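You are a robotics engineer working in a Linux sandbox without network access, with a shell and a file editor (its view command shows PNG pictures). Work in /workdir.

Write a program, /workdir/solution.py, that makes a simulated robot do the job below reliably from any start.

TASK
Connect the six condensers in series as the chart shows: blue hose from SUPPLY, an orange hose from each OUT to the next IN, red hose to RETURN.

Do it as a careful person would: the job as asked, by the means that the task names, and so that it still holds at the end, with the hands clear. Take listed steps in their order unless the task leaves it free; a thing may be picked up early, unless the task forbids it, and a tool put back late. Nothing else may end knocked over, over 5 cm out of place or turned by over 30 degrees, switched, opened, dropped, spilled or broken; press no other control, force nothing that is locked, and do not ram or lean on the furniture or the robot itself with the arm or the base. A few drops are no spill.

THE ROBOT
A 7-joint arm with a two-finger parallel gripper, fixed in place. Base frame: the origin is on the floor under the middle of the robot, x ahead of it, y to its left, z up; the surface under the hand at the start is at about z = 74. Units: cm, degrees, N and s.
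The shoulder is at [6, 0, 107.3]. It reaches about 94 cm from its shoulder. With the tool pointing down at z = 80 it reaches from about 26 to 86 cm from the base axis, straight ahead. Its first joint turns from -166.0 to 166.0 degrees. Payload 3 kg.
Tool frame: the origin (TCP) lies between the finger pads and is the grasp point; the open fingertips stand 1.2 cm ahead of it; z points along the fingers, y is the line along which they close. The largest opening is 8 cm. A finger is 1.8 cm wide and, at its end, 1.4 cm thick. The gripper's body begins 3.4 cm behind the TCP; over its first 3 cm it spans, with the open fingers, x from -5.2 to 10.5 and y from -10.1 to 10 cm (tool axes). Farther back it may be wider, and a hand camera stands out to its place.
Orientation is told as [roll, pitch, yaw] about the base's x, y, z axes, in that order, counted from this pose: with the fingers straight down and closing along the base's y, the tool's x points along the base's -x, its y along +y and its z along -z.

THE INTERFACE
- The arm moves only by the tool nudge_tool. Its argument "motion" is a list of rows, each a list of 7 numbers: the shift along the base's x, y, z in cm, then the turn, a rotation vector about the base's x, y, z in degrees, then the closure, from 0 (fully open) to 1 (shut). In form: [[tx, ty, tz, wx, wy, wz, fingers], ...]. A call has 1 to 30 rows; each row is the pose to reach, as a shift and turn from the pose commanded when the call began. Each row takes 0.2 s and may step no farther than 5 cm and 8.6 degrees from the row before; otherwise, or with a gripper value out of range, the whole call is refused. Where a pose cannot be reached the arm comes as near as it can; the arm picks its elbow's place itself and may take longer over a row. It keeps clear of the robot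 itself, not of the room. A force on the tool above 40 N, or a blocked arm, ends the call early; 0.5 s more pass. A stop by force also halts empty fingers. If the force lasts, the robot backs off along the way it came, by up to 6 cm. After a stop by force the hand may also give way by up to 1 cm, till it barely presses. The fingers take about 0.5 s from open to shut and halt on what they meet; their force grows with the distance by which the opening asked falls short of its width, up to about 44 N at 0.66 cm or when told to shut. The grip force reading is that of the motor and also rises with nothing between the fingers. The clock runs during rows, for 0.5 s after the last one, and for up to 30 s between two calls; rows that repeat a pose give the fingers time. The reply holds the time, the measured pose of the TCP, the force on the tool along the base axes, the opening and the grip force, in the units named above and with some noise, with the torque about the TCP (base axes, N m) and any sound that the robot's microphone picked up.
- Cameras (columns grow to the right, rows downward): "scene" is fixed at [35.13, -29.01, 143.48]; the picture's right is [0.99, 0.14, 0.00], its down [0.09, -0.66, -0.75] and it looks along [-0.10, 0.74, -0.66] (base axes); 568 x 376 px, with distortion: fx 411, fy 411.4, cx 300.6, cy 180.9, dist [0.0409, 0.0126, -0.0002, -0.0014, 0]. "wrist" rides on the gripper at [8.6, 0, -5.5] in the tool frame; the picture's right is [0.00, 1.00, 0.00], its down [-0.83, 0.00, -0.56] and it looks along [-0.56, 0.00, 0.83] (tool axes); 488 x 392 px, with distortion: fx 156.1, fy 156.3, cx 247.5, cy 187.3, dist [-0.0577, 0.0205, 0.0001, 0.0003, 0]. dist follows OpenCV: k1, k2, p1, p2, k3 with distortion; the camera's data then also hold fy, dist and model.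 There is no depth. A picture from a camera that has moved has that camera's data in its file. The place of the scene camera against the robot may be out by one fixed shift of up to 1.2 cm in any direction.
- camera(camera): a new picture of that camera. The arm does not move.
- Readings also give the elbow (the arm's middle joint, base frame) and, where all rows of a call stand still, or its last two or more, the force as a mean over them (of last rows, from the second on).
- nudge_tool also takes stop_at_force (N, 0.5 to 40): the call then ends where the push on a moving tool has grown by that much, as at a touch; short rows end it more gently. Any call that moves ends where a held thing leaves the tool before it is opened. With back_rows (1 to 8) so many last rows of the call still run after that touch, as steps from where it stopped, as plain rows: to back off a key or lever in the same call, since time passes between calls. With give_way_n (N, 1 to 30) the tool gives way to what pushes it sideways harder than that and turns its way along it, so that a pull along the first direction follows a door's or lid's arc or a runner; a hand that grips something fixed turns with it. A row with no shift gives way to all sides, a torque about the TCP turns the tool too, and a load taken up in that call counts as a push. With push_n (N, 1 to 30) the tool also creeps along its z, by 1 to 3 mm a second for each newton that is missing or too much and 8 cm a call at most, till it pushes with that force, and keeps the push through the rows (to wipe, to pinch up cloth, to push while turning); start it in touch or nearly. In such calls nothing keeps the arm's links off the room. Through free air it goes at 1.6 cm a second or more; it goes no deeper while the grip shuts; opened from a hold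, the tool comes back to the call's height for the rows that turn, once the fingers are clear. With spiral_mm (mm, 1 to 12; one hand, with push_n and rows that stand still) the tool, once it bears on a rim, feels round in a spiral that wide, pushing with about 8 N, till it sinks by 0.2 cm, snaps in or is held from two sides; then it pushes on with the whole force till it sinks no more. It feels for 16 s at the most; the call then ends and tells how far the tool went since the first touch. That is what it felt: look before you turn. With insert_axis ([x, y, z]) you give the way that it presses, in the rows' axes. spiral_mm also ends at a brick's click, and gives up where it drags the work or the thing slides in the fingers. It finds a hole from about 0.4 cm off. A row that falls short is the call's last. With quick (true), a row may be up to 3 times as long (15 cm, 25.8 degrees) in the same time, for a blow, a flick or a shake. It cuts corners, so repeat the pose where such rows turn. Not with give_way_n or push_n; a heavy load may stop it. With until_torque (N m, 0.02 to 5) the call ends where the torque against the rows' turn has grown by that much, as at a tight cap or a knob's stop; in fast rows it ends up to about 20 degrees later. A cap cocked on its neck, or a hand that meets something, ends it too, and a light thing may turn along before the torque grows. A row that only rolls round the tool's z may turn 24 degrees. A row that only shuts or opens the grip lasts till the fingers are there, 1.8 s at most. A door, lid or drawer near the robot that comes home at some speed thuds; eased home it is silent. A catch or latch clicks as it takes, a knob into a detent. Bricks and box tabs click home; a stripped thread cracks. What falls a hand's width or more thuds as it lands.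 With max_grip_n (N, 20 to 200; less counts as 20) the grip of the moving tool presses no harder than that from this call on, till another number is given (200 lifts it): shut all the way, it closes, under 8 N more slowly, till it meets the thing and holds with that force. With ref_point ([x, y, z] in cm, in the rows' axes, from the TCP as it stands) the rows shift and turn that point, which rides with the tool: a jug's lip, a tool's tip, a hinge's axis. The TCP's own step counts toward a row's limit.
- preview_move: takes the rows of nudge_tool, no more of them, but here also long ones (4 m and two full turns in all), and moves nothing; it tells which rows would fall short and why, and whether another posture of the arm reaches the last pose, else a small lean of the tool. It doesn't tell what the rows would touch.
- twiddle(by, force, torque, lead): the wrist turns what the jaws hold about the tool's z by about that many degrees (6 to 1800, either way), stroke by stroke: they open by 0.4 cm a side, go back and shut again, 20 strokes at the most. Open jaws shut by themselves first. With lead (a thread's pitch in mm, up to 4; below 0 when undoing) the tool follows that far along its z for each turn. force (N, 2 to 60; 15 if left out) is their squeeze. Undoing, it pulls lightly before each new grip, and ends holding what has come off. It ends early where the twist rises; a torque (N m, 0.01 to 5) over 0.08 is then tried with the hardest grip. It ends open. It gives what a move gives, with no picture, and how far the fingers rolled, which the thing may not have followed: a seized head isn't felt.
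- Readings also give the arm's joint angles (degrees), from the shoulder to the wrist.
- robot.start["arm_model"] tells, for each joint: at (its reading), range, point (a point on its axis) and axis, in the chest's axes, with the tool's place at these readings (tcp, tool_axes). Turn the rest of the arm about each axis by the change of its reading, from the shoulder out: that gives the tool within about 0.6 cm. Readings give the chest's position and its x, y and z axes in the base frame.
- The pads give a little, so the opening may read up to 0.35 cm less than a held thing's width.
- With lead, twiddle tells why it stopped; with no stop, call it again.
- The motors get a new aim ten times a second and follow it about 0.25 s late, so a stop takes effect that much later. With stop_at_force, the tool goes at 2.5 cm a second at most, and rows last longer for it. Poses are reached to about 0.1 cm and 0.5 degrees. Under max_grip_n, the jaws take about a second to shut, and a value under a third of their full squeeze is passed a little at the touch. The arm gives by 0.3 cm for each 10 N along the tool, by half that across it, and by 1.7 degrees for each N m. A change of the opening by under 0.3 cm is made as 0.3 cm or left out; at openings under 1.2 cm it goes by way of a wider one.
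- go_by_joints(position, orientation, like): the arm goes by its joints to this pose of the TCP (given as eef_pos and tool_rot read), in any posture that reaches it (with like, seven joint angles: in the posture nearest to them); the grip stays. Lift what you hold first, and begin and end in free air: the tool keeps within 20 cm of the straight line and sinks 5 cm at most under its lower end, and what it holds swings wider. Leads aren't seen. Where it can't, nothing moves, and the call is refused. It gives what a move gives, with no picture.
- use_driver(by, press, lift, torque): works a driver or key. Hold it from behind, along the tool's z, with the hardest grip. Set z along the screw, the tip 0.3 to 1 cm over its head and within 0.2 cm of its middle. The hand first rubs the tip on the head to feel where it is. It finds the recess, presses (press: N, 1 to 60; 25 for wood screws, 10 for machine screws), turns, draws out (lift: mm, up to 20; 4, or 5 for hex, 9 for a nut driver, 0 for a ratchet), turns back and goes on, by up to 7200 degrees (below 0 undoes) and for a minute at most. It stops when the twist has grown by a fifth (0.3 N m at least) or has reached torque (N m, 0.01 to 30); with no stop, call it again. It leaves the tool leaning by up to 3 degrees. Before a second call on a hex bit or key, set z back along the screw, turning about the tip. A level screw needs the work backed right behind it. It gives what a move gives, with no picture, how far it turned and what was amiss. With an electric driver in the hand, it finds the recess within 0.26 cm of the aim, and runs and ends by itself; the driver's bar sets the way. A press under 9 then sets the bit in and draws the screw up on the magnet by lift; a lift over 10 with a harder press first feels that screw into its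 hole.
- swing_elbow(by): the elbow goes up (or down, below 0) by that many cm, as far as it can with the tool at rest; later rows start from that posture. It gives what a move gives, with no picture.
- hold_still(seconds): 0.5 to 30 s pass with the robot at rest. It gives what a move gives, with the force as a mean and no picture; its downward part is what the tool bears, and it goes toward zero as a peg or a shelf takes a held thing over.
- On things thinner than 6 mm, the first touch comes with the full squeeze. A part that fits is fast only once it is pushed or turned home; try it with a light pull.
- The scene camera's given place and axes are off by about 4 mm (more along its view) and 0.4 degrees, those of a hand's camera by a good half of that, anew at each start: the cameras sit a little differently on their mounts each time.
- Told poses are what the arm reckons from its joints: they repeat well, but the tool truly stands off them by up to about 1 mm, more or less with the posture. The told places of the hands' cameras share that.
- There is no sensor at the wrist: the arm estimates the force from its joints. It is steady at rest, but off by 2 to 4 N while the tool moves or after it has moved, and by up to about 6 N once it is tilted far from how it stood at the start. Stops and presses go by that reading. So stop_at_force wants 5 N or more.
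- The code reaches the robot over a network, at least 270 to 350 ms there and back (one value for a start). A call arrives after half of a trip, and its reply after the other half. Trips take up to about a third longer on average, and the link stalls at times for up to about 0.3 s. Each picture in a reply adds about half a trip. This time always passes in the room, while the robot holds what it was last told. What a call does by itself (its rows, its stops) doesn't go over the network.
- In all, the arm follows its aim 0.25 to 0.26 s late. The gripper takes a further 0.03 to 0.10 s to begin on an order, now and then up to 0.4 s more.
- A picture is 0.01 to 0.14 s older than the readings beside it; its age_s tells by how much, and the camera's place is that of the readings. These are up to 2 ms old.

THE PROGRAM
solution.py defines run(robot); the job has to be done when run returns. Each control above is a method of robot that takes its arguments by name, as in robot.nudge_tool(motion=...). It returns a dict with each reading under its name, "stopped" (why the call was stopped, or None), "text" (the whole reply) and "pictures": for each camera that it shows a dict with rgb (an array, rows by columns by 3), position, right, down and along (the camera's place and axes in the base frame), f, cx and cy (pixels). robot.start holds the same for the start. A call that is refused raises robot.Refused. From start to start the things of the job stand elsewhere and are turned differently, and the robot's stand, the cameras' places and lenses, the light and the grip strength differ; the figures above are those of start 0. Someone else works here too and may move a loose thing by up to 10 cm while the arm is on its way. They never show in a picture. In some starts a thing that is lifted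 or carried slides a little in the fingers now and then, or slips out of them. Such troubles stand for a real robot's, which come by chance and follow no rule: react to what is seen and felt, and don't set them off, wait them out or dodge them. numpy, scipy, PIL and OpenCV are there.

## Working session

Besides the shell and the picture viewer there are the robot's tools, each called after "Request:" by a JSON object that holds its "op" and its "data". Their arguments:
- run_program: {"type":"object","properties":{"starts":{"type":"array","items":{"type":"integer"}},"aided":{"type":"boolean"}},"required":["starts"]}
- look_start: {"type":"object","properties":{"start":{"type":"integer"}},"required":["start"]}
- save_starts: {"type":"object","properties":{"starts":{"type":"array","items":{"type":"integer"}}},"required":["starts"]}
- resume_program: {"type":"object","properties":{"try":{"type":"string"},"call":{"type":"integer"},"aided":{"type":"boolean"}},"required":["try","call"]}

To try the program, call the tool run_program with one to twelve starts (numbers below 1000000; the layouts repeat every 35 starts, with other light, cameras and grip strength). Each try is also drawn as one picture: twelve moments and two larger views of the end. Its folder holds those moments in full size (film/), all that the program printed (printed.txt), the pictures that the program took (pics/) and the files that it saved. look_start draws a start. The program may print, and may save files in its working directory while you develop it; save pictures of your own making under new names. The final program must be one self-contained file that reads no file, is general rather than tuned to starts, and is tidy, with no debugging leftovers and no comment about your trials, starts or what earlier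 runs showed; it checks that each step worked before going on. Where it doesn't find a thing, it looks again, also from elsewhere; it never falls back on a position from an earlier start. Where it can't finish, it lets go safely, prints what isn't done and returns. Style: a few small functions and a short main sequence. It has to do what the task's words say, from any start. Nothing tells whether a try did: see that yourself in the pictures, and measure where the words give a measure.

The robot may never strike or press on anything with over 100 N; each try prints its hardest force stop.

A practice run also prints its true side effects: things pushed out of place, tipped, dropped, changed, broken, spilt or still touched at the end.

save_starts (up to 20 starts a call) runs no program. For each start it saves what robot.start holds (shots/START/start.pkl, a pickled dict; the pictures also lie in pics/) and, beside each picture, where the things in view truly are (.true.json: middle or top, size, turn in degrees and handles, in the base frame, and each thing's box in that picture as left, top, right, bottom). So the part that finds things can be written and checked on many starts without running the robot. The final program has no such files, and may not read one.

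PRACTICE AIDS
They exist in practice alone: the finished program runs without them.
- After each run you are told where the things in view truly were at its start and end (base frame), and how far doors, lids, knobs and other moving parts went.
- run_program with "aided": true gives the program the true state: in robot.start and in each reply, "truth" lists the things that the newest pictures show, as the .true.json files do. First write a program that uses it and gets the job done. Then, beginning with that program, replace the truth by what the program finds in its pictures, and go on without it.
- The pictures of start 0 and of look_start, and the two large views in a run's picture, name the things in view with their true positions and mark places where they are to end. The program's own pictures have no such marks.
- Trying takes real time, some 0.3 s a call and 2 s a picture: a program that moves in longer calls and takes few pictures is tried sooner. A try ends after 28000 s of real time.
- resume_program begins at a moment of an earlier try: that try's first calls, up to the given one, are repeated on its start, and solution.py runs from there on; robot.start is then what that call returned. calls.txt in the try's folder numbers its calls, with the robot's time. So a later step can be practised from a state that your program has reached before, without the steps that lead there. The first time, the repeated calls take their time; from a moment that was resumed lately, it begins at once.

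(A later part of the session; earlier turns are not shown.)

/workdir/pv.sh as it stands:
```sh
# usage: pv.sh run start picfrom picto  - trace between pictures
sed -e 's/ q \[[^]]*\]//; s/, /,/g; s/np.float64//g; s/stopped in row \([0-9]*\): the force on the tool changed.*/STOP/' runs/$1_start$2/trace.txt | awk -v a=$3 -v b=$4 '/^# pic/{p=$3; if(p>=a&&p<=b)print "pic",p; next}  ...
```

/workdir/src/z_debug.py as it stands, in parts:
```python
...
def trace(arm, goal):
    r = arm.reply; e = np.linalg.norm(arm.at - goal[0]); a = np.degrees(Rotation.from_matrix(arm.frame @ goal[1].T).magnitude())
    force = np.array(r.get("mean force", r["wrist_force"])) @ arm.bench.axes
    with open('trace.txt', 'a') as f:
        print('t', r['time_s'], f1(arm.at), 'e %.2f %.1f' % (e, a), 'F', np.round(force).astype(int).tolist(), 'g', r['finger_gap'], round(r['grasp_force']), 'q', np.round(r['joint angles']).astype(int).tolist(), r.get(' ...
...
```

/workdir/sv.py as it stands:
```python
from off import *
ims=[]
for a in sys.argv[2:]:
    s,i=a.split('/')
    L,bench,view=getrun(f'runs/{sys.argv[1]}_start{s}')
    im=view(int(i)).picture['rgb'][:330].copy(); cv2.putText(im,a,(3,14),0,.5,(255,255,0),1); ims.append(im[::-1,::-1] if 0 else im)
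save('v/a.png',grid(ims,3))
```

```bash
cd /workdir && python sm.py 023 | sed 's/ J[-0-9]*>[-0-9]*/j/g'; cat sp.py; cat zp.py
```

```text
== 0jj
 L0@119 D12 g19(0.77)H p0.S c(5.7,-4.5,-2.9|0.81) g27(0.2) c(5.7,-4.5,-3.0|0.65) g33(0.17) unplug!POP p0@@jjj.S unplug!POP D55 g62(0.76)H p0.S c(7.6,-4.8,-3.8|0.78) c(7.6,-4.8,-3.8|0.77) c(7.6,-4.8,-3.7|0.78) unplug!POP p0@@jjj.S c(5.0,-6.9,-3.8|0.6) g86(0.3) c(5.0,-7.0,-3.7|0.58) g92(0.25) unplug!POP g104(0.74)H p1.S unplug!POP p1@@.S END@2226
== 1jj
 L0@122 D12 g19(0.77)H p1.S c(-2.4,-4.5,-2.8|0.78) g27(0.75)H.S
 L2@686 D35 g42(0.85)H p2.S c(2.6,-4.3,-1.9|0.87) g50(0.88)H.S
 L4@1092 g59(0.87)H p4.S c(3.8,-3.4,1.2|0.77) g67(0.52) c(3.8,-3.4,1.2|0.76) g73(0.55)j c(3.8,-3.4,1.2|0.77) g79(0.53) unplug!40Nj c(3.4,-3.3,1.2|0.75) g85(0.52) unplug!40N c(3.0,-3.3,1.2|0.77) g91(0.47) unplug!POPjj V98:?###jH lost[] D104j D110 g117(0.72)j g124(0.74)HH p5@@@@jj.S END@2321
== 4jjj
 L0@136j D12 g19(0.77)H p0.S c(4.0,-4.2,-1.6|0.68) g27(0.84)H.S
 L2@657 D35j g42(0.87)HH p2.S c(4.2,-4.6,-2.1|0.84) g51(0.82)HH..... regripS
 L4@1138!POPj D60 V67:???? lost[2, 3] g74(0.86)H p3j. regrip!40N!40Nj g85(0.86)H p3j. regrip regripj fetch0 [] g101(0.86)H p2j END@2232
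== 8jj
 L0@131 D12j g19(0.76)H p1.S c(-4.3,-4.2,-1.3|0.72) g27(0.72)H.S
 L2@676j D34 g41(0.85)H p2.S c(-6.3,-4.5,-2.9|0.84) g49(0.77)H.. regripS
 L4@1167j D59 g66(0.86)H p5@@@@j.S c(0.1,-4.0,-0.2|0.76) g74(0.72) c(0.1,-4.0,-0.3|0.77) g80(0.73)H.S
 L6@1804j g88(0.86)H p6.S c(4.1,-3.0,1.3|0.75) g96(0.7)H.S
 L8@2124j END@2207
== 9jj
 L0@119 D12!slip g19(0.77)H p0j.S c(3.9,-4.2,-1.7|0.76) g27(0.83)H.S
 L2@554 D35 D41 g48(0.88)H p3@@@@. regripS c(1.1,-5.4,0.5|0.75) g56(0.71)H.....!slip unplugj!POP g71(0.87)H p2j.. regripS unplug!POP D89jjjjjjjj g96(0.87)H p3 END@2228
== 10jj
 L0@125 D12 D18 g25(0.78)H p0.S c(2.8,-4.5,-2.9|0.74) g33(0.15)j c(2.8,-4.6,-2.8|0.74) g39(0.83)H. regrip regrip. regrip regripS
 L2@1118jj g50(0.83)HHjjj D58jjjjj g65(0.88)H p3@@@@. regripS c(0.9,-4.4,-1.8|0.8)j c(0.9,-4.3,-1.8|0.78) c(0.9,-4.4,-1.8|0.77) unplug!POP D88 END@2202
== 11jj
 L0@124 g13(0.79)H p0..S c(4.4,-4.1,-1.6|0.78) g21(0.85)H.... regripS
 L2@494j D29 D35 g42(0.88)H p3@@@@.S c(2.7,-4.0,0.6|0.83) g50(0.7)H!POP..........j V60:??# lost[3] g67(0.87)H p3.................... END@2226
== 12jjj
 L0@123j D12jjj g19(0.79)H p0!slip g27(0.79)H p0.Sj c(1.5,-4.4,-2.6|0.7)jjj g35(0.32)jjjjjj c(1.5,-4.4,-2.6|0.81)jj g41(0.22) c(1.5,-4.4,-2.6|0.79)jj g47(0.16) unplug c(1.8,-4.4,-2.5|0.79)jj g53(0.79)H.S
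 L2@989j D61 g68(0.88)HH p3@@@@jj.Sj c(0.7,-5.2,0.0|0.58)j g77(0.59)j c(0.2,-5.1,0.2|0.56) g83(0.59)j c(0.0,-4.2,0.6|0.6) g89(0.63)H.S
 L4@1704j g97(0.87)H p5j.S c(-2.5,-4.4,-2.4|0.91) g105(0.9)H.S
 L6@1979 g114(0.87)H p7jjjjj.S END@2257
== 13jj
 L0@124 D12 g19(0.79)HH p1.S c(-0.4,-4.5,-2.9|0.82) g28(0.83)H.S
 L2@683 D36 D42 D48 g55(0.68)H p3@@@@.S c(-0.8,-4.1,0.5|0.59) g63(0.56)H.......... c(-0.9,-4.1,0.1|0.62)j g72(0.68)H. regrip regripS
 L4@1856 g80(0.86)H p4... regrip END@2275
== 18jj
 L0@122 D12 D18 g25(0.79)H p0.S c(4.0,-4.5,-2.8|0.77) g33(0.81)H.S
 L2@781 D41 g48(0.88)H p3@@@@.S c(-0.1,-4.2,-1.0|0.79) g56(0.84)H.S
 L4@1365 g64(0.33) g71(0.87)H p5.S c(-3.0,-4.5,-2.6|0.88) g79(0.89)H.. regripS
 L6@1794 g90(0.32) g97(0.86)H p7j.S c(-4.0,-4.3,-1.6|0.84)j END@2205
== 20jj
 L0@124 D12 g19(0.8)H p0.S c(3.6,-4.4,-2.5|0.82) g27(0.86)H c(4.6,-0.1,2.0|0.81) g35(0.87)H.S
 L2@680 D42 g49(0.87)HH D57 D63 g70(0.87)HHj g79(0.87)HH D87 g94(0.84)HH D102 g109(0.85)HH END@2204
== 22jj
 L0@126j D12 g19(0.8)H p1.S c(-4.4,-4.1,-1.5|0.67) g27(0.85)H.S
 L2@617j D35 D41 g48(0.85) D54j g61(0.87)HH g70(0.87)HH g79(0.87)HHj g88(0.87)HH g97(0.87)H p2.Sj c(1.3,-4.5,-2.9|0.89) g105(0.88)H.S
 L4@2028j g114(0.87)HH END@2210
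from off import *
# spin of the couplings near the ports over time
L,bench,view=getrun(f'runs/{sys.argv[1]}_start{sys.argv[2]}')
for i in range(int(sys.argv[3]),int(sys.argv[4])+1):
    out=[]
    for t in L[i]['truth'] or []:
        if t['name']=='hose coupling':
            c=bench.from_base(t['centre'])
            if c[1]>-9 or c[2]>-2: out.append((f1(c,1),round(t['yaw']-bench.yaw),round(t['tilt'])))
    print(i,L[i]['t'],f1(L[i]['at'],1),out)
from off import *
# usage: zp.py run start/pic/port ... : zoomed port views pic..pic+5 with truth marks
rows=[]
for a in sys.argv[2:]:
    s,i,port=map(int,a.split('/'))
    L,bench,view=getrun(f'runs/{sys.argv[1]}_start{s}')
    T=[t for t in truths(L,bench,range(i,i+5)) if abs(t[1][0]-PORTS[port])<12 and t[1][1]>-8 and t[0]=='orange']
    print(a,[(f1(t[1]-[PORTS[port],0,0],1),round(float(np.degrees(np.arccos(abs(t[2][2])))))) for t in T])
    for k in range(i,i+5):
        v=view(k); c=np.array([PORTS[port]+(-2 if port%2 else 2),0,3.]); p=v.pixels(c); sc=np.linalg.norm(v.eye-c)/156*22
        M=np.array([[-sc,0,150+sc*p[0]],[0,-sc,130+sc*p[1]]])
        im=cv2.warpAffine(v.picture['rgb'],M,(300,260),flags=cv2.INTER_CUBIC)
        for t in T:
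            q=M@np.r_[v.pixels(t[1]),1]; cv2.circle(im,tuple(int(x) for x in q),2,(0,255,0),-1)
        cv2.putText(im,f'{s}/{k}',(3,14),0,.5,(255,255,0),1); rows.append(im)
save('v/a.png',grid(rows,5))
```

```bash
cd /workdir && sh pv.sh 023 1 66 82 | head -90; python sv.py 023 1/63 1/64 1/66 1/67 1/79 1/85
```

```text
pic 66
# grasp (0.0,[18.67,-3.45,1.93],[-0.0,0.44,-0.9],[0.02,0.95,-0.31],2.6,False)
t 599.2 [18.51,-10.11,4.01] e 0.07 0.3 F [-1,-2,0] g 2.57 0  
t 600.9 [18.63,-6.28,2.87] e 0.04 0.2 F [0,-2,1] g 2.57 0  
pic 67
# close [18.66,-3.38,1.23] [-0.09,-0.3,-0.95] -> [18.67,-3.39,1.24] [-0.09,-0.3,-0.95] [18.8,-3.41,1.43] 0.52
t 602.9 [18.64,-6.28,2.87] e 0.01 0.1 F [0,-2,1] g 2.57 0  
t 605.0 [18.38,-13.89,5.36] e 0.08 0.1 F [-2,-1,0] g 2.57 0  
t 606.1 [18.4,-13.95,11.92] e 0.10 0.2 F [-1,-2,-1] g 1.27 0  
t 607.8 [5.84,-12.96,12.05] e 0.07 0.4 F [0,-2,-1] g 1.27 0  
t 609.0 [5.71,-10.5,7.44] e 0.11 0.4 F [1,-3,1] g 1.27 0  
t 610.1 [5.83,-10.49,7.57] e 0.08 0.2 F [-1,-2,-1] g 1.27 0  
pic 68
t 612.2 [14.16,-10.44,7.49] e 0.06 0.2 F [-2,-2,1] g 1.27 0  
pic 69
t 614.3 [22.53,-10.49,7.47] e 0.07 0.2 F [-1,-2,0] g 1.27 0  
pic 70
t 616.4 [30.75,-10.57,7.5] e 0.08 0.2 F [-2,-1,0] g 1.27 0  
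pic 71
t 618.9 [23.76,-10.46,13.05] e 0.08 0.2 F [-2,-1,0] g 1.27 0  
pic 72
# grasp (0.0,[18.67,-3.52,1.95],[-0.0,0.47,-0.88],[0.02,0.96,-0.27],2.6,False)
t 628.8 [18.46,-10.3,3.84] e 0.06 0.3 F [0,-2,0] g 2.57 0  
t 630.4 [18.67,-6.32,2.74] e 0.11 0.5 F [-1,-2,0] g 2.57 0  
pic 73
# close [18.66,-3.42,1.24] [-0.08,-0.27,-0.96] -> [18.67,-3.4,1.25] [-0.09,-0.29,-0.95] [18.63,-3.42,1.28] 0.55
t 632.5 [18.68,-6.32,2.74] e 0.01 0.0 F [-1,-2,0] g 2.57 0  
t 634.8 [18.5,-14.06,4.86] e 0.06 0.1 F [-1,-1,-1] g 2.57 0  
t 636.2 [18.53,-14.09,12.04] e 0.06 0.2 F [0,-3,-1] g 1.27 0  
# EV J-63>-60
t 638.1 [18.53,-14.08,11.97] e 0.05 0.2 F [-2,-2,0] g 1.27 0  
t 640.4 [6.89,-13.02,11.98] e 0.10 0.3 F [-1,-2,1] g 1.27 0  
t 641.6 [6.76,-10.44,7.52] e 0.08 0.2 F [0,-3,0] g 1.27 0  
t 643.6 [6.74,-10.55,7.51] e 0.08 0.4 F [1,-2,0] g 1.27 0  
pic 74
t 645.7 [15.07,-10.52,7.56] e 0.09 0.2 F [-2,-2,-1] g 1.27 0  
pic 75
t 647.8 [23.5,-10.47,7.43] e 0.09 0.2 F [-1,-2,0] g 1.27 0  
pic 76
t 649.9 [31.84,-10.54,7.52] e 0.06 0.5 F [0,-2,0] g 1.27 0  
pic 77
t 652.4 [24.68,-10.44,13.0] e 0.13 0.2 F [-1,-1,0] g 1.27 0  
pic 78
# grasp (0.0,[18.69,-3.45,1.93],[-0.0,0.44,-0.9],[0.02,0.95,-0.31],2.6,False)
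t 662.2 [18.63,-10.09,4.09] e 0.11 0.3 F [-1,-3,1] g 2.57 0  
t 663.8 [18.67,-6.33,2.88] e 0.06 0.4 F [-1,-3,1] g 2.57 0  
pic 79
# close [18.68,-3.39,1.22] [-0.09,-0.31,-0.95] -> [18.66,-3.38,1.24] [-0.08,-0.31,-0.95] [18.73,-3.46,1.38] 0.53
t 665.9 [18.63,-6.37,2.89] e 0.06 0.0 F [-1,-3,1] g 2.57 0  
t 668.1 [18.45,-13.95,5.45] e 0.06 0.1 F [-3,0,0] g 2.57 0  
# EV unplug
t 669.9 [17.01,-6.88,1.7] e 0.14 0.1 F [-1,-2,0] g 2.57 0  
t 671.4 [16.42,-4.8,2.16] e 2.98 0.1 F [1,-4,3] g 2.57 0  stopped in row 4: the force on the tool passed its limit at 40
t 673.0 [16.4,-4.77,2.16] e 0.04 0.2 F [1,-4,3] g 3.57 0  
t 675.2 [18.5,-12.45,2.11] e 0.07 0.2 F [-1,-2,0] g 3.57 0  
t 676.6 [18.51,-13.02,11.94] e 0.06 0.2 F [-2,-2,-1] g 1.27 0  
t 678.2 [7.74,-13.03,12.01] e 0.07 0.1 F [1,-3,-1] g 1.27 0  
t 679.4 [7.78,-10.46,7.52] e 0.05 0.3 F [-2,-2,0] g 1.27 0  
t 680.6 [7.82,-10.47,7.54] e 0.05 0.3 F [-1,-2,0] g 1.27 0  
pic 80
t 682.7 [16.19,-10.56,7.46] e 0.09 0.6 F [-2,-1,0] g 1.27 0  
pic 81
t 684.8 [24.42,-10.46,7.51] e 0.06 0.4 F [0,-2,0] g 1.27 0  
pic 82
t 686.9 [32.84,-10.54,7.46] e 0.07 0.3 F [-1,-2,-1] g 1.27 0  
```

View /workdir/v/a.png

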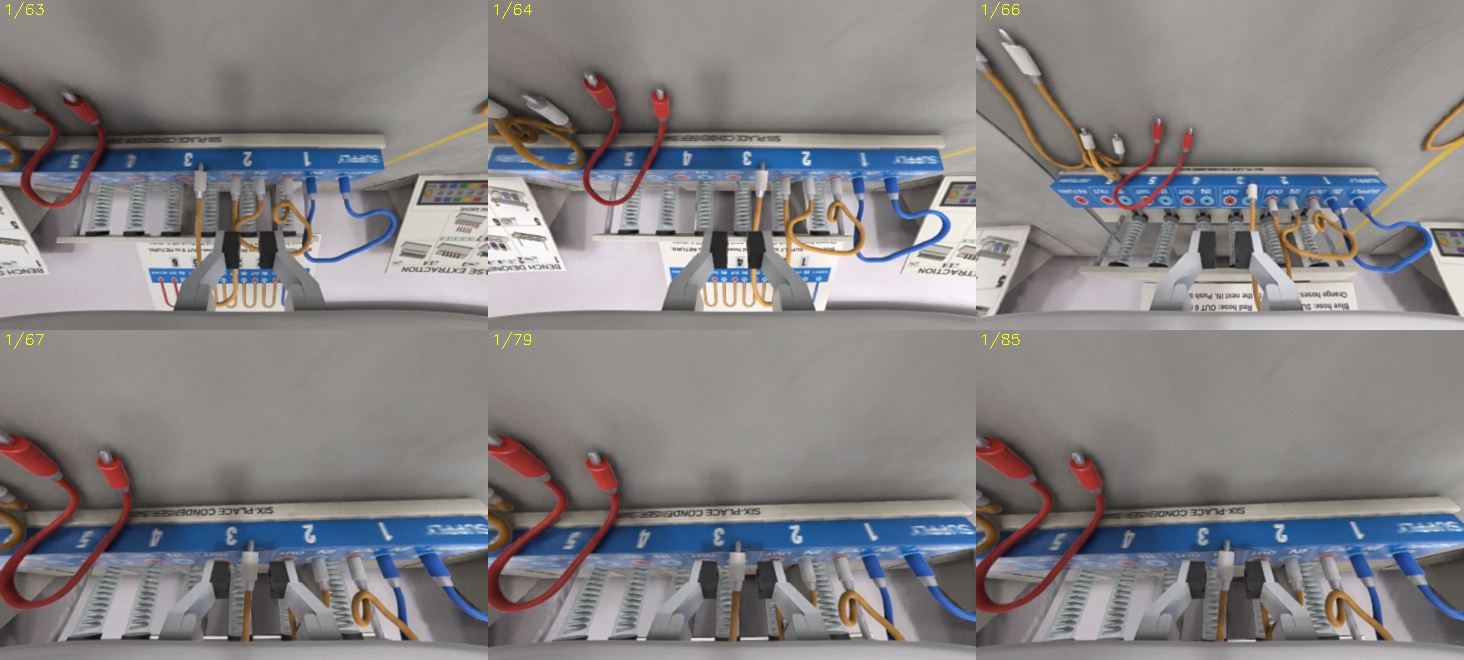

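```bash
cd /workdir && W=150 sh pv.sh 023 4 50 54 | head -100; python sp.py 023 4 50 55
```

```text
pic 50
# grasp (0.0,[12.1,-4.62,-1.44],[-0.0,0.36,-0.93],[0.02,0.92,-0.39],2.6,False)
t 475.1 [15.77,-13.03,13.0] e 0.04 0.2 F [-1,1,1] g 2.56 0  
t 476.4 [11.98,-12.93,11.97] e 0.07 0.4 F [-1,0,1] g 2.56 0  
t 478.0 [11.97,-11.11,1.24] e 0.05 0.1 F [-1,0,2] g 2.56 0  
t 479.6 [12.05,-7.35,-0.22] e 0.07 0.1 F [-1,0,2] g 2.56 0  
pic 51
# close [12.09,-4.62,-2.15] [-0.07,-0.39,-0.92] -> [12.03,-4.62,-2.04] [-0.13,-0.32,-0.94] [11.97,-4.85,-1.94] 0.82
t 481.5 [12.05,-6.44,-0.74] e 0.07 0.3 F [0,1,2] g 2.56 0  
t 482.9 [12.02,-5.19,-1.16] e 0.06 0.2 F [-1,0,0] g 2.56 0  
t 484.1 [12.06,-4.71,-1.33] e 0.04 0.1 F [0,-2,0] g 2.54 0  
t 485.9 [12.04,-4.68,-1.29] e 0.05 0.5 F [-2,-1,1] g 1.24 15  
t 486.9 [12.04,-4.68,-1.28] e 0.01 0.0 F [-2,0,0] g 1.18 42  
# held [0.27,-0.0,0.72] [0.7,0.0,0.72]
pic 52
# in hand [0.27,-0.0,0.72] [0.7,0.0,0.72] -> [0.09,0.04,0.46] 55.78 1.03
t 488.9 [12.06,-4.69,-1.28] e 0.02 0.0 F [-1,0,0] g 2.56 0  
t 490.3 [12.06,-6.25,-0.54] e 0.13 0.4 F [-2,3,0] g 2.57 0  
t 491.8 [12.08,-5.1,-0.8] e 0.04 0.1 F [-2,0,0] g 2.57 0  
t 493.2 [12.05,-4.74,-0.85] e 0.24 0.2 F [-2,-1,2] g 2.57 0  STOP
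t 495.0 [12.1,-4.75,-0.84] e 0.05 0.3 F [-2,0,2] g 1.24 15  
t 496.1 [12.12,-4.75,-0.85] e 0.02 0.2 F [-2,0,2] g 1.2 41  
# held [0.14,0.0,0.87] [0.7,0.0,0.72]
pic 53
# in hand [0.14,0.0,0.87] [0.7,0.0,0.72] -> [-0.04,0.07,0.67] 52.25 1.03
t 498.2 [12.13,-4.75,3.95] e 0.05 0.1 F [-2,1,1] g 1.2 41  
t 500.2 [11.75,-0.56,4.41] e 0.02 0.5 F [-3,-2,-1] g 1.2 41  
pic 54
# in hand [-0.04,0.07,0.67] [0.79,-0.0,0.61] -> [-0.03,0.1,0.63] 52.69 1.1
t 502.0 [11.76,-0.54,3.42] e 0.06 0.4 F [-2,-1,1] g 1.2 41  
t 503.5 [11.77,-0.54,2.82] e 0.06 0.3 F [-2,-1,2] g 1.2 41  
t 506.5 [11.8,-0.61,2.46] e 0.69 0.3 F [-2,0,17] g 1.19 41  
# poke [0.0,0.0,0.0] [0.01,-0.05,0.09]
t 508.1 [11.82,-0.6,2.99] e 0.05 0.3 F [-2,0,-2] g 1.19 41  
t 509.3 [11.8,-0.78,2.94] e 0.09 0.5 F [-2,0,-2] g 1.19 41  
t 512.3 [11.81,-0.87,2.44] e 0.55 0.5 F [-2,2,11] g 1.19 42  
# poke [0.0,-0.3,0.0] [0.01,-0.31,-0.05]
t 513.7 [11.8,-0.87,3.0] e 0.03 0.3 F [-2,0,-2] g 1.19 41  
t 515.3 [11.81,-0.29,2.98] e 0.03 0.3 F [-2,-2,0] g 1.19 41  
t 518.4 [11.82,-0.17,2.33] e 0.47 0.5 F [-3,1,12] g 1.19 41  
# poke [0.0,0.3,0.0] [0.03,0.39,-0.14]
t 519.8 [11.75,-0.28,2.82] e 0.06 0.3 F [-2,-1,0] g 1.19 41  
t 521.2 [11.99,-0.5,2.86] e 0.07 0.3 F [-3,0,0] g 1.19 41  
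t 524.2 [12.0,-0.58,2.45] e 0.69 0.5 F [-1,1,14] g 1.19 40  
# poke [0.15,0.0,0.0] [0.21,-0.02,0.09]
t 525.8 [11.96,-0.61,2.99] e 0.06 0.4 F [-1,0,-1] g 1.19 41  
t 527.4 [11.79,0.06,3.0] e 0.03 0.2 F [-1,-1,0] g 1.19 41  
t 530.4 [11.73,-0.02,2.19] e 0.32 0.3 F [-1,-1,9] g 1.19 41  
# poke [0.0,0.6,0.0] [-0.06,0.54,-0.29]
t 532.9 [11.73,-0.03,2.05] e 0.87 0.3 F [-4,-3,20] g 1.19 41  
t 535.1 [11.75,-0.06,1.96] e 1.33 0.5 F [-4,-3,29] g 1.19 41  
t 536.5 [11.75,-0.04,1.96] e 0.15 0.3 F [-2,-1,4] g 1.19 41  
# EV regrip
t 538.2 [11.74,-0.04,1.83] e 0.13 0.0 F [-1,-1,2] g 1.69 0  
t 539.8 [11.65,-0.65,2.45] e 0.07 0.4 F [-1,0,0] g 1.69 0  
t 541.2 [11.68,-0.64,2.47] e 0.04 0.4 F [-1,0,0] g 1.21 20  
t 542.2 [11.67,-0.64,2.47] e 0.01 0.0 F [-1,0,1] g 1.18 42  
t 545.2 [11.75,-0.7,1.94] e 0.58 0.5 F [-2,-2,14] g 1.18 42 snap 
t 546.4 [11.75,-0.7,1.95] e 0.16 0.3 F [-3,2,6] g 1.18 42  
t 548.5 [11.75,-0.71,1.94] e 0.01 0.1 F [-2,-1,1] g 1.97 0  
t 550.5 [11.79,-8.47,2.61] e 0.54 1.5 F [-1,10,-8] g 1.97 0  
# LINK 4
t 552.0 [11.83,-13.22,12.25] e 0.34 1.1 F [-2,-1,0] g 1.27 0 pop,pop 
t 554.4 [-5.01,-14.01,12.99] e 0.01 0.1 F [1,1,1] g 1.27 0  
t 555.4 [-5.02,-13.95,13.08] e 0.10 0.3 F [1,2,1] g 1.27 0  
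t 556.6 [-4.98,-14.06,12.96] e 0.07 0.4 F [1,2,1] g 1.27 0  
50 466.6 [15.8, -10.5, 13.0] [([0.1, 0.1, 0.9], -10, 0), ([4.7, 0.1, 0.9], -8, 2), ([8.0, 0.0, 0.9], 11, 1), ([12.2, -4.5, -2.4], 5, 27)]
51 479.6 [12.0, -7.4, -0.2] [([0.1, 0.1, 0.9], -10, 0), ([4.7, 0.1, 0.9], -8, 2), ([8.0, 0.0, 0.9], 11, 1), ([12.1, -4.8, -2.1], 4, 39)]
52 486.9 [12.0, -4.7, -1.3] [([0.1, 0.1, 0.9], -10, 0), ([4.7, 0.1, 0.9], -8, 2), ([8.0, 0.0, 0.9], 11, 1), ([12.1, -4.7, -1.9], 13, 35)]
53 496.1 [12.1, -4.7, -0.8] [([0.1, 0.1, 0.9], -10, 0), ([4.7, 0.1, 0.9], -8, 2), ([8.0, 0.0, 0.9], 11, 1), ([12.1, -4.7, -1.5], 10, 35)]
54 500.2 [11.8, -0.6, 4.4] [([0.1, 0.1, 0.9], -10, 0), ([4.7, 0.1, 0.9], -8, 2), ([8.0, 0.0, 0.9], 11, 0), ([11.7, -0.3, 3.8], 15, 8)]
55 556.6 [-5.0, -14.1, 13.0] [([0.2, -5.2, 0.9], -4, 0), ([4.9, -4.8, 0.9], -2, 1), ([-6.2, -16.8, 10.4], 59, 44), ([-4.6, -11.4, 8.7], 103, 37)]
```

```bash
cd /workdir && python sv.py 023 4/47 4/50 4/51 4/52 4/53 4/54 4/55 4/56 4/64
```

```text
(no output)
```

View /workdir/v/a.png

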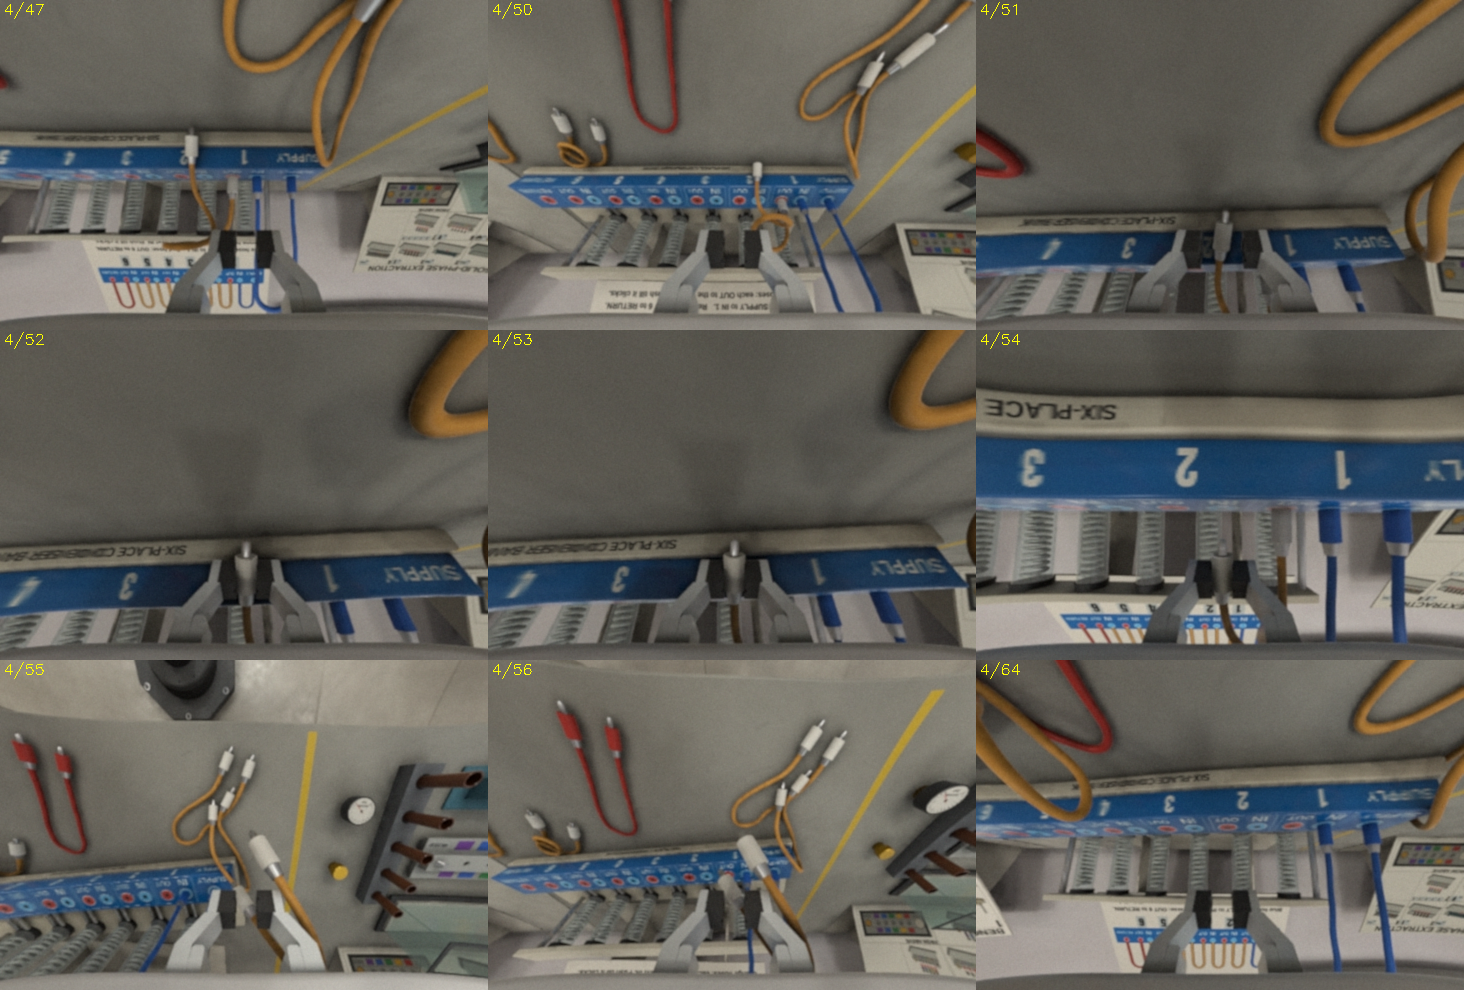

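```bash
cd /workdir && ls runs/023_start4 runs/023_start4/film; tail -30 runs/023_start4/printed.txt | cut -c1-300; grep -n "" runs/023_start4/calls.txt | sed -n '1,5p'; for d in runs/023_start*; do echo $d; python - <<E
import re
L=open('$d/trace.txt').read().split('\n')
for i,l in enumerate(L):
    m=re.match(r't (\S+) (\[.*?\]) e (\S+) (\S+) F (\[.*?\]) g (\S+) (\d+)',l)
    if m and int(m[7])<3:
        F=eval(m[5])
        if sum(x*x for x in F)**.5>6.5: print('   ',m[1],m[2],m[3],F,m[6], l[l.rfind(']')+1:][:60])
E
done
```

```text
runs/023_start4:
calls.txt
film
film.png
log.pkl
pics
printed.txt
solution.py
trace.txt

runs/023_start4/film:
00_0s.png
01_34s.png
02_74s.png
03_119s.png
04_149s.png
05_233s.png
06_294s.png
07_434s.png
08_536s.png
09_664s.png
10_934s.png
11_1019s.png
cap
1:1 15.1 s nudge_tool
2:2 16.9 s nudge_tool
3:3 21.5 s go_by_joints
4:4 23.3 s go_by_joints
5:5 25.1 s nudge_tool
runs/023_start0
    427.0 [0.01, -2.15, 1.98] 0.24 [-4, -6, 6] 2.62   
    428.4 [0.0, -0.9, 1.87] 0.13 [-2, -6, 9] 2.64   
    430.3 [0.0, -0.4, 1.9] 0.19 [-2, -5, 4] 2.64   stopped in row 3: the force on the tool changed by as much
    825.8 [-0.01, -2.14, 1.94] 0.20 [-4, -5, 4] 2.64   
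    827.2 [-0.05, -0.9, 1.91] 0.17 [-4, -5, 7] 2.64   
    828.6 [-0.09, -0.41, 1.87] 0.20 [-3, -7, 12] 2.64   
    1040.0 [4.84, -0.82, 1.91] 0.25 [-2, -4, 11] 1.96   
    1047.5 [5.0, -0.71, 1.82] 0.17 [-1, -6, 19] 2.0   
    1053.4 [5.03, -0.44, 1.91] 0.10 [-3, 1, 6] 1.88   
    1054.8 [5.58, -0.13, 1.86] 0.48 [-6, -3, 12] 2.92   
    1056.2 [5.58, -0.13, 1.86] 0.00 [-6, -3, 12] 2.92   
    1058.3 [10.81, -5.86, 2.68] 0.51 [-5, 3, 4] 2.88   
runs/023_start1
    1082.4 [18.9, -0.88, 1.91] 0.30 [1, -6, 10] 1.96   
    1089.4 [19.04, -0.79, 1.86] 0.26 [1, -10, 17] 2.02   
    1096.9 [19.13, -0.9, 1.87] 0.40 [3, -16, 27] 2.02   
    1104.8 [19.22, -0.84, 1.84] 0.42 [3, -17, 33] 2.0   
runs/023_start10
    715.9 [42.0, -19.38, -2.29] 0.19 [2, -4, 8] 2.64   
    883.2 [11.77, -2.15, 1.89] 0.17 [5, -5, 2] 2.64   
    884.7 [11.68, -0.95, 1.84] 0.12 [5, -8, 4] 2.64   
    886.1 [11.9, -0.14, 1.67] 0.26 [6, -3, 3] 2.68   
    908.5 [41.99, -18.88, -2.87] 0.07 [-1, -3, 6] 2.64   
runs/023_start11
runs/023_start12
    672.2 [11.51, -0.67, 1.74] 0.36 [5, 4, 2] 2.06   
runs/023_start13
    972.1 [14.61, -0.77, 2.05] 0.09 [4, -3, 5] 0.0   
runs/023_start18
    519.0 [12.17, -0.5, 1.82] 0.34 [-5, -3, -4] 2.08   
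runs/023_start20
runs/023_start22
    459.0 [42.38, -16.02, -2.61] 0.09 [-2, 3, 6] 2.58   
runs/023_start4
    550.5 [11.79, -8.47, 2.61] 0.54 [-1, 10, -8] 1.97   
    652.7 [11.67, -0.38, 1.76] 0.10 [-2, -7, 2] 2.6   
    663.9 [8.3, -2.16, 1.85] 0.14 [1, -8, 2] 2.26   
    665.3 [8.25, -0.96, 1.74] 0.08 [0, -10, 3] 2.28   
    666.8 [8.1, -0.4, 1.82] 0.21 [0, -15, 4] 2.3   
    668.6 [8.12, -0.38, 1.84] 0.03 [0, -14, 4] 0.06   
runs/023_start8
runs/023_start9
```

View /workdir/runs/023_start4/film/08_536s.png

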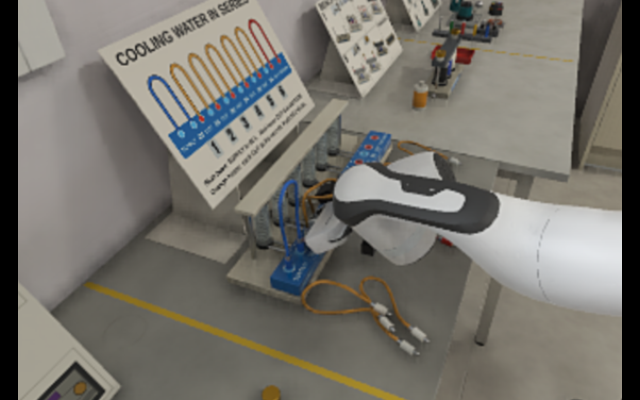

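View /workdir/runs/023_start4/film.png

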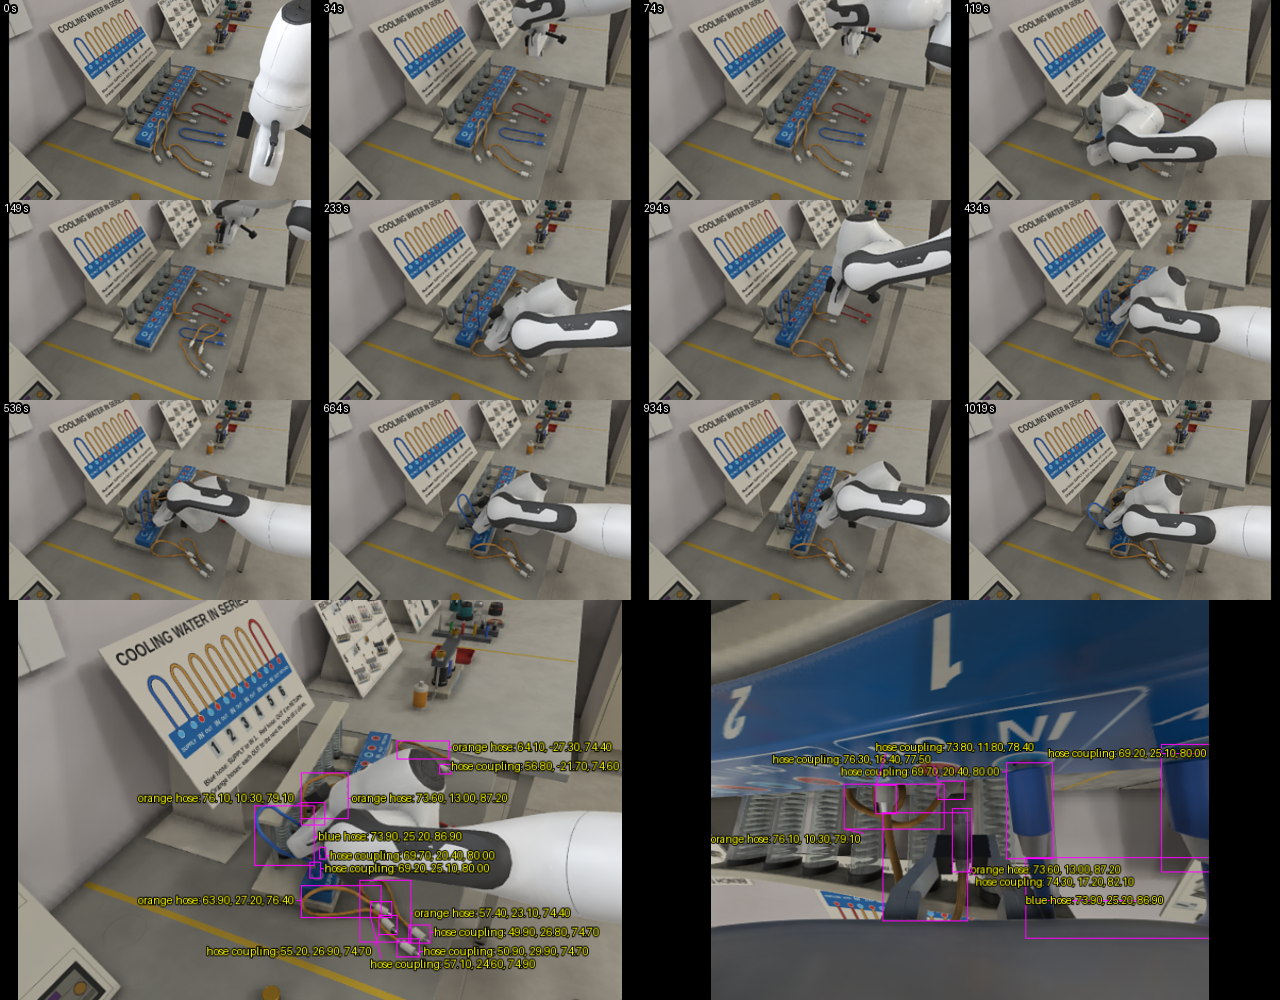

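```bash
cd /workdir && W=150 sh pv.sh 023 20 48 51 | head -50;  W=150 sh pv.sh 023 22 96 98 | head -40; python sv.py 023 20/49 20/50 20/51 20/70 20/71 20/94 22/61 22/62 22/97 22/98 11/42 11/43
```

```text
pic 48
# choices [(12.71,False,[-6.0,-16.0,-4.0]),(7.01,False,[8.0,-15.0,-4.0]),(5.79,True,[8.0,-15.0,-4.0]),(12.46,False,[27.0,-18.0,-4.0]),(11.16,True,[27.
# grasp (1.1,[7.75,-14.72,-3.2],[-0.03,-0.65,-0.76],[-0.0,-0.08,-1.0],2.6,True)
t 412.5 [55.0,-16.99,13.01] e 0.01 0.1 F [-1,0,1] g 2.57 0  
t 414.4 [39.23,-16.14,12.67] e 0.09 0.2 F [1,0,0] g 2.57 0  
t 416.1 [23.54,-15.08,12.35] e 0.04 0.1 F [2,0,0] g 2.57 0  
t 418.7 [7.84,-14.13,11.99] e 0.08 0.3 F [4,1,0] g 2.57 0  
t 420.1 [7.82,-14.25,3.78] e 0.08 0.3 F [1,-1,2] g 2.57 0  
t 422.5 [7.73,-14.43,-0.14] e 0.10 0.3 F [2,-1,0] g 2.57 0  
pic 49
# close [7.73,-15.44,-4.05] [-0.04,-1.0,0.08] -> [7.47,-15.22,-4.16] [-0.14,-0.99,0.04] [7.45,-15.23,-3.94] 0.87
t 424.6 [7.51,-14.56,-1.48] e 0.10 0.3 F [2,-2,0] g 2.57 0  
t 426.0 [7.57,-14.52,-2.78] e 0.10 0.1 F [2,0,2] g 2.57 0  
t 428.1 [7.58,-14.49,-2.99] e 0.80 0.1 F [0,-2,1] g 2.57 0  STOP
# touch -0.3
t 429.3 [7.58,-14.49,-2.97] e 0.08 0.1 F [0,-2,1] g 2.57 0  
t 430.9 [7.59,-14.5,-2.94] e 0.03 0.4 F [0,-2,0] g 1.19 20  
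t 432.5 [7.58,-14.5,-2.94] e 0.01 0.1 F [1,-2,0] g 1.16 34  
# held [-0.18,0.0,1.41] [0.81,-0.0,0.59]
pic 50
# in hand [-0.18,0.0,1.41] [0.81,-0.0,0.59] -> [-1.2,-0.17,0.65] 49.8 1.03
t 434.6 [7.58,-14.5,-2.93] e 0.01 0.0 F [1,-2,0] g 2.57 0  
t 436.0 [7.73,-12.99,-1.53] e 0.07 0.1 F [1,-2,-1] g 2.57 0  
t 437.4 [7.77,-13.01,-2.72] e 0.03 0.0 F [1,-1,2] g 2.57 0  
t 440.4 [7.81,-12.97,-3.36] e 0.48 0.1 F [2,0,2] g 2.54 0  STOP
# touch 0.02
t 441.7 [7.82,-13.0,-3.22] e 0.05 0.1 F [2,-1,0] g 2.57 0  
t 443.3 [7.83,-12.99,-3.21] e 0.01 0.1 F [2,-1,0] g 1.22 19  
t 444.3 [7.82,-12.98,-3.21] e 0.01 0.0 F [2,-1,2] g 1.19 33  
# held [-0.04,0.0,1.24] [0.81,0.0,0.59]
pic 51
# in hand [-0.04,0.0,1.24] [0.81,0.0,0.59] -> [-0.96,-0.12,0.52] 51.19 1.03
t 446.4 [7.82,-12.98,-3.2] e 0.01 0.0 F [2,-1,0] g 2.57 0  
t 447.9 [7.82,-12.98,-3.2] e 0.00 0.0 F [2,-1,0] g 2.57 0  
t 449.8 [7.85,-12.76,4.74] e 0.08 0.1 F [1,0,0] g 2.57 0  
t 451.2 [7.88,-12.98,11.98] e 0.04 0.1 F [1,0,0] g 1.29 0  
t 452.9 [-5.03,-13.95,13.05] e 0.07 0.2 F [1,1,0] g 1.29 0  
t 453.9 [-5.03,-13.99,12.93] e 0.08 0.2 F [0,0,1] g 1.29 0  
t 455.1 [-5.01,-13.99,13.03] e 0.03 0.2 F [0,-1,0] g 1.29 0  
pic 96
# choices [(12.81,False,[-7.0,-25.0,-4.0]),(9.56,False,[36.0,-21.0,-4.0]),(12.2,False,[4.0,-22.0,-4.0]),(11.15,True,[4.0,-22.0,-4.0]),(10.68,True,[-1.
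# grasp (0.25,[20.38,-14.22,-3.19],[-0.04,-0.67,-0.74],[-0.0,-0.01,-1.0],2.6,True)
t 902.7 [-5.01,-14.04,13.0] e 0.01 0.1 F [-1,1,1] g 2.58 0  
t 904.3 [7.65,-14.11,12.5] e 0.04 0.2 F [-1,2,0] g 2.58 0  
t 905.9 [20.47,-14.15,11.98] e 0.09 0.1 F [-1,1,0] g 2.58 0  
t 907.4 [20.41,-14.11,3.87] e 0.09 0.2 F [-2,1,1] g 2.58 0  
t 909.0 [20.31,-14.25,-0.23] e 0.09 0.2 F [-1,2,1] g 2.58 0  
pic 97
# close [20.34,-14.88,-4.08] [-0.06,-1.0,0.01] -> [20.33,-14.82,-4.09] [-0.06,-1.0,-0.0] [20.32,-14.86,-3.85] 0.87
t 910.9 [20.37,-14.15,-1.37] e 0.04 0.5 F [-2,2,1] g 2.58 0  
t 912.3 [20.46,-14.22,-2.61] e 0.10 0.0 F [-1,2,1] g 2.58 0  
t 915.3 [20.29,-14.17,-3.34] e 0.36 0.0 F [-2,0,1] g 2.58 0  STOP
# touch 0.15
t 916.6 [20.3,-14.16,-3.22] e 0.02 0.0 F [-2,1,0] g 2.58 0  
t 918.2 [20.3,-14.16,-3.23] e 0.01 0.0 F [-2,1,0] g 1.2 19  
t 919.4 [20.3,-14.16,-3.24] e 0.01 0.0 F [-2,1,0] g 1.15 38  
# held [-0.08,-0.0,1.07] [0.74,-0.0,0.67]
pic 98
# in hand [-0.08,-0.0,1.07] [0.74,-0.0,0.67] -> [-0.17,-0.17,1.11] 46.87 1.03
# EV p2
t 921.8 [20.29,-14.19,6.03] e 0.04 0.1 F [-1,2,-1] g 1.15 38  
t 923.9 [20.21,-14.51,9.8] e 0.09 0.3 F [0,0,-2] g 1.15 38  
t 925.9 [19.92,-14.92,13.65] e 0.06 0.2 F [0,1,-1] g 1.15 38  
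t 927.7 [10.05,-12.87,13.61] e 0.05 0.2 F [0,0,2] g 1.15 38  
t 931.2 [10.09,-2.89,3.88] e 0.03 0.2 F [-1,0,1] g 1.15 38  
t 933.0 [7.55,-0.97,3.88] e 0.09 0.3 F [0,-1,0] g 1.15 38  
```

View /workdir/v/a.png

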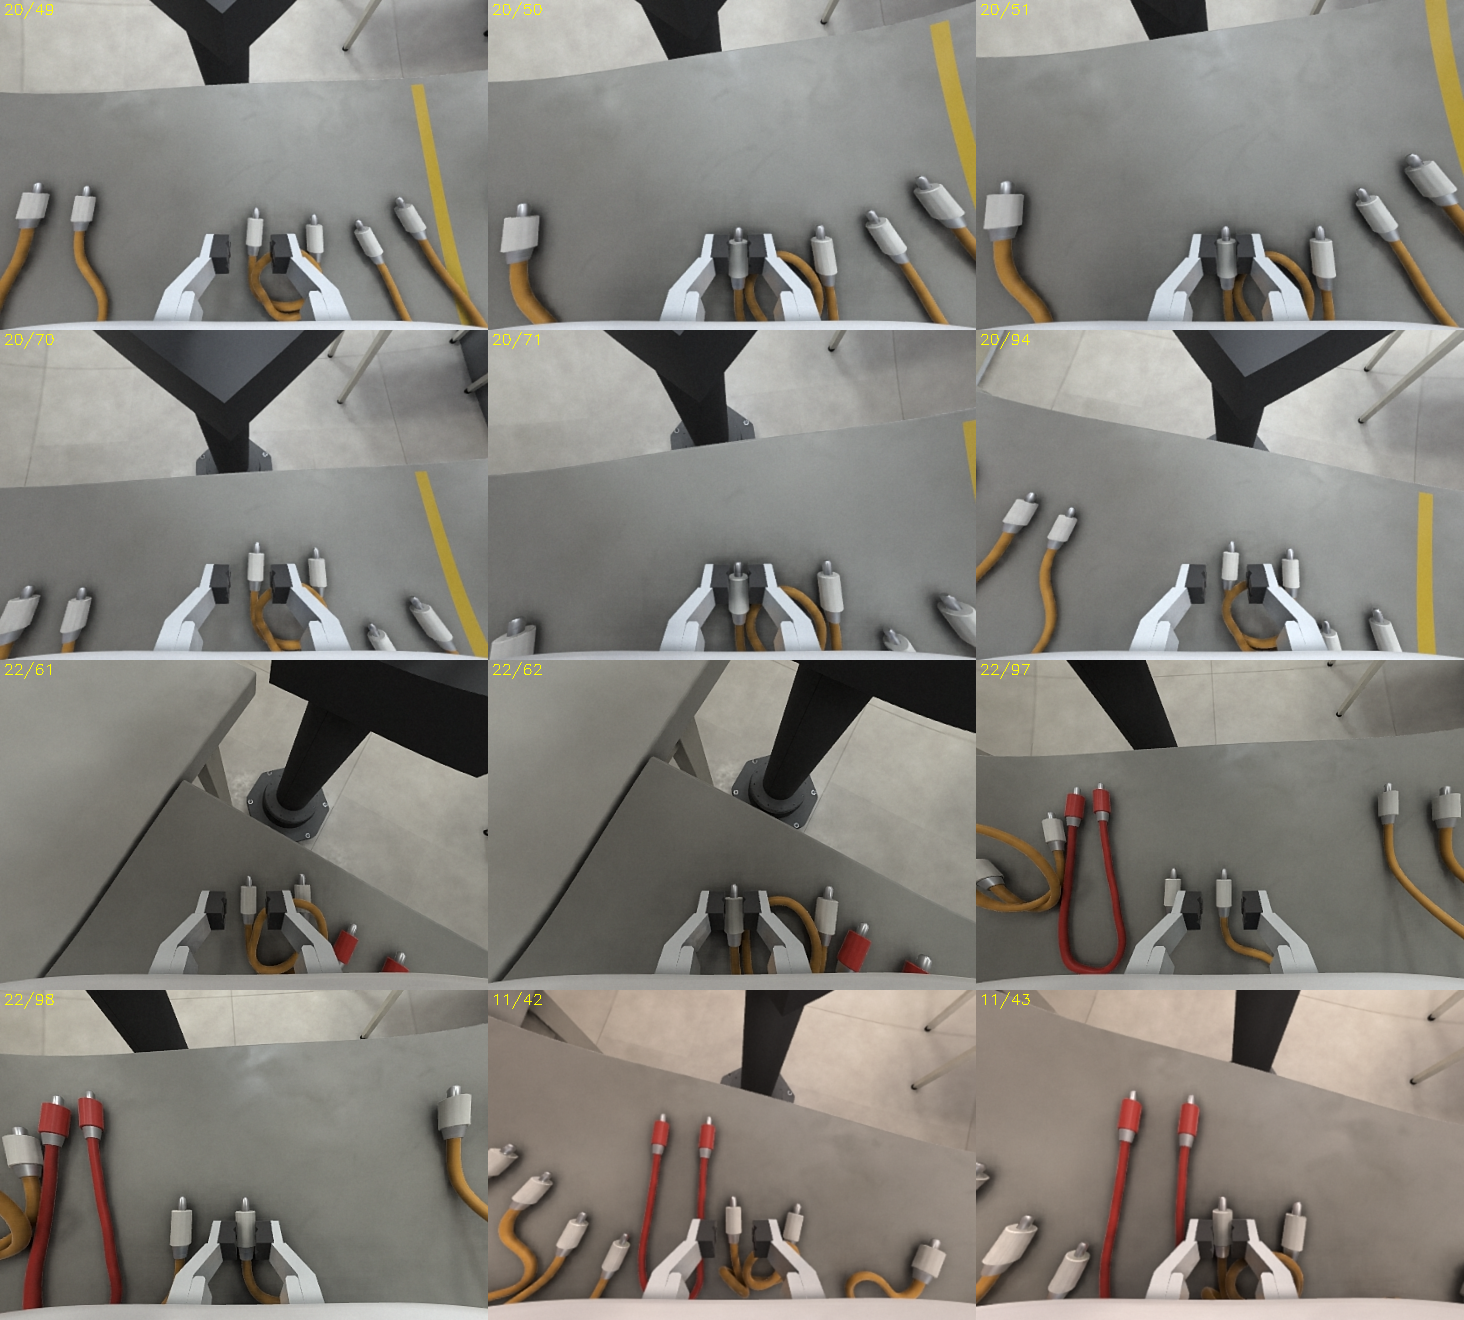

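```bash
cd /workdir && cat off.py mkexp.py mk.sh; cat > cq.py <<'E'
from off import *
import matplotlib
E
python -c "import matplotlib" ; cat exp3.py | head -60
```

```text
import sys,pickle,glob,os,time
from lib import load,save,grid
for f in sorted(glob.glob('src/[a-y]_*.py')): exec(open(f).read())
def trace(*a): pass
def keep(*a): pass
def note(*a): pass
def f1(v, k=2): return np.round(np.asarray(v, float), k).tolist()
def getrun(d,idx=None):
    L=pickle.load(open(d+'/log.pkl','rb'))
    fs=sorted(glob.glob(d+'/pics/*wrist.png'),key=lambda f:int(os.path.basename(f).split('_')[0]))
    fs=fs[-len(L):] if len(fs)>len(L) else fs
    bench=Bench(L[-1]['origin'],L[-1]['yaw']); mount=L[-1]['mount']
    def view(i):
        b0=Bench(L[i]['origin'],L[i]['yaw'])
        v=View(load(fs[i]),bench,mount)
        v.hide_hand(bench.from_base(b0.to_base(L[i]['at'])),bench.axes.T@b0.axes@L[i]['frame'],L[i]['gap']) if hasattr(v,'hide_hand') else None
        return v
    return L,bench,view
def truths(L,bench,idx):
    out=[]
    for i in idx:
        col=None
        for t in L[i]['truth'] or []:
            if t['name']!='hose coupling': col=t['name'].split()[0]; continue
            c=bench.from_base(t['centre']); h=np.radians(t['yaw']-90); ti=np.radians(t['tilt'])
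            d=np.array([np.cos(h)*np.sin(ti),np.sin(h)*np.sin(ti),np.cos(ti)])@bench.axes
            out=[o for o in out if np.linalg.norm(o[1]-c)>.5]+[(col,c,d)]
    return out
import sys,pickle,glob
d,exp=sys.argv[1:3]
L=pickle.load(open(d+'/log.pkl','rb'))
src=''.join(open(f).read() for f in sorted(glob.glob('src/[a-z]_*.py')))
src+='\nORIGIN,YAW,MOUNT=%r,%r,%r\n'%(L[-1]['origin'].tolist(),float(L[-1]['yaw']),L[-1]['mount'].tolist())
open('solution.py','w').write(src+open(exp).read())
cat src/[a-y]_*.py src/z_debug.py > solution.py && python3 -c "import solution"

def run(robot):
    bench = Bench(ORIGIN, YAW)
    arm = Arm(robot, bench); arm.mount = np.array(MOUNT); arm.opening = 0
    yaw = 40
    right, back = turn(UP, yaw).T[:2]
    home = arm.at + 0.15 * UP
    arm.look()
    arm.go(home, opening=2.0, rest=1)
    home = arm.at
    arm.go(home + 0.3 * back, step=0.3, rest=1)
    note('gap', arm.gap)
    side = (arm.gap - 1.25) / 2 + 0.42
    arm.go(home + 0.3 * back + side * right, step=0.15, rest=2)
    arm.look()
    for k in range(4):
        arm.go(home + (0.3 - 0.5 * (k + 1)) * back + side * right, step=0.15, rest=2)
        arm.look()
    let_go(arm, turn(UP, yaw) @ unit([0, 1, -0.15]), 2.6)
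    arm.look()Traceback (most recent call last):
  File "<string>", line 1, in <module>
    import matplotlib
ModuleNotFoundError: No module named 'matplotlib'
```

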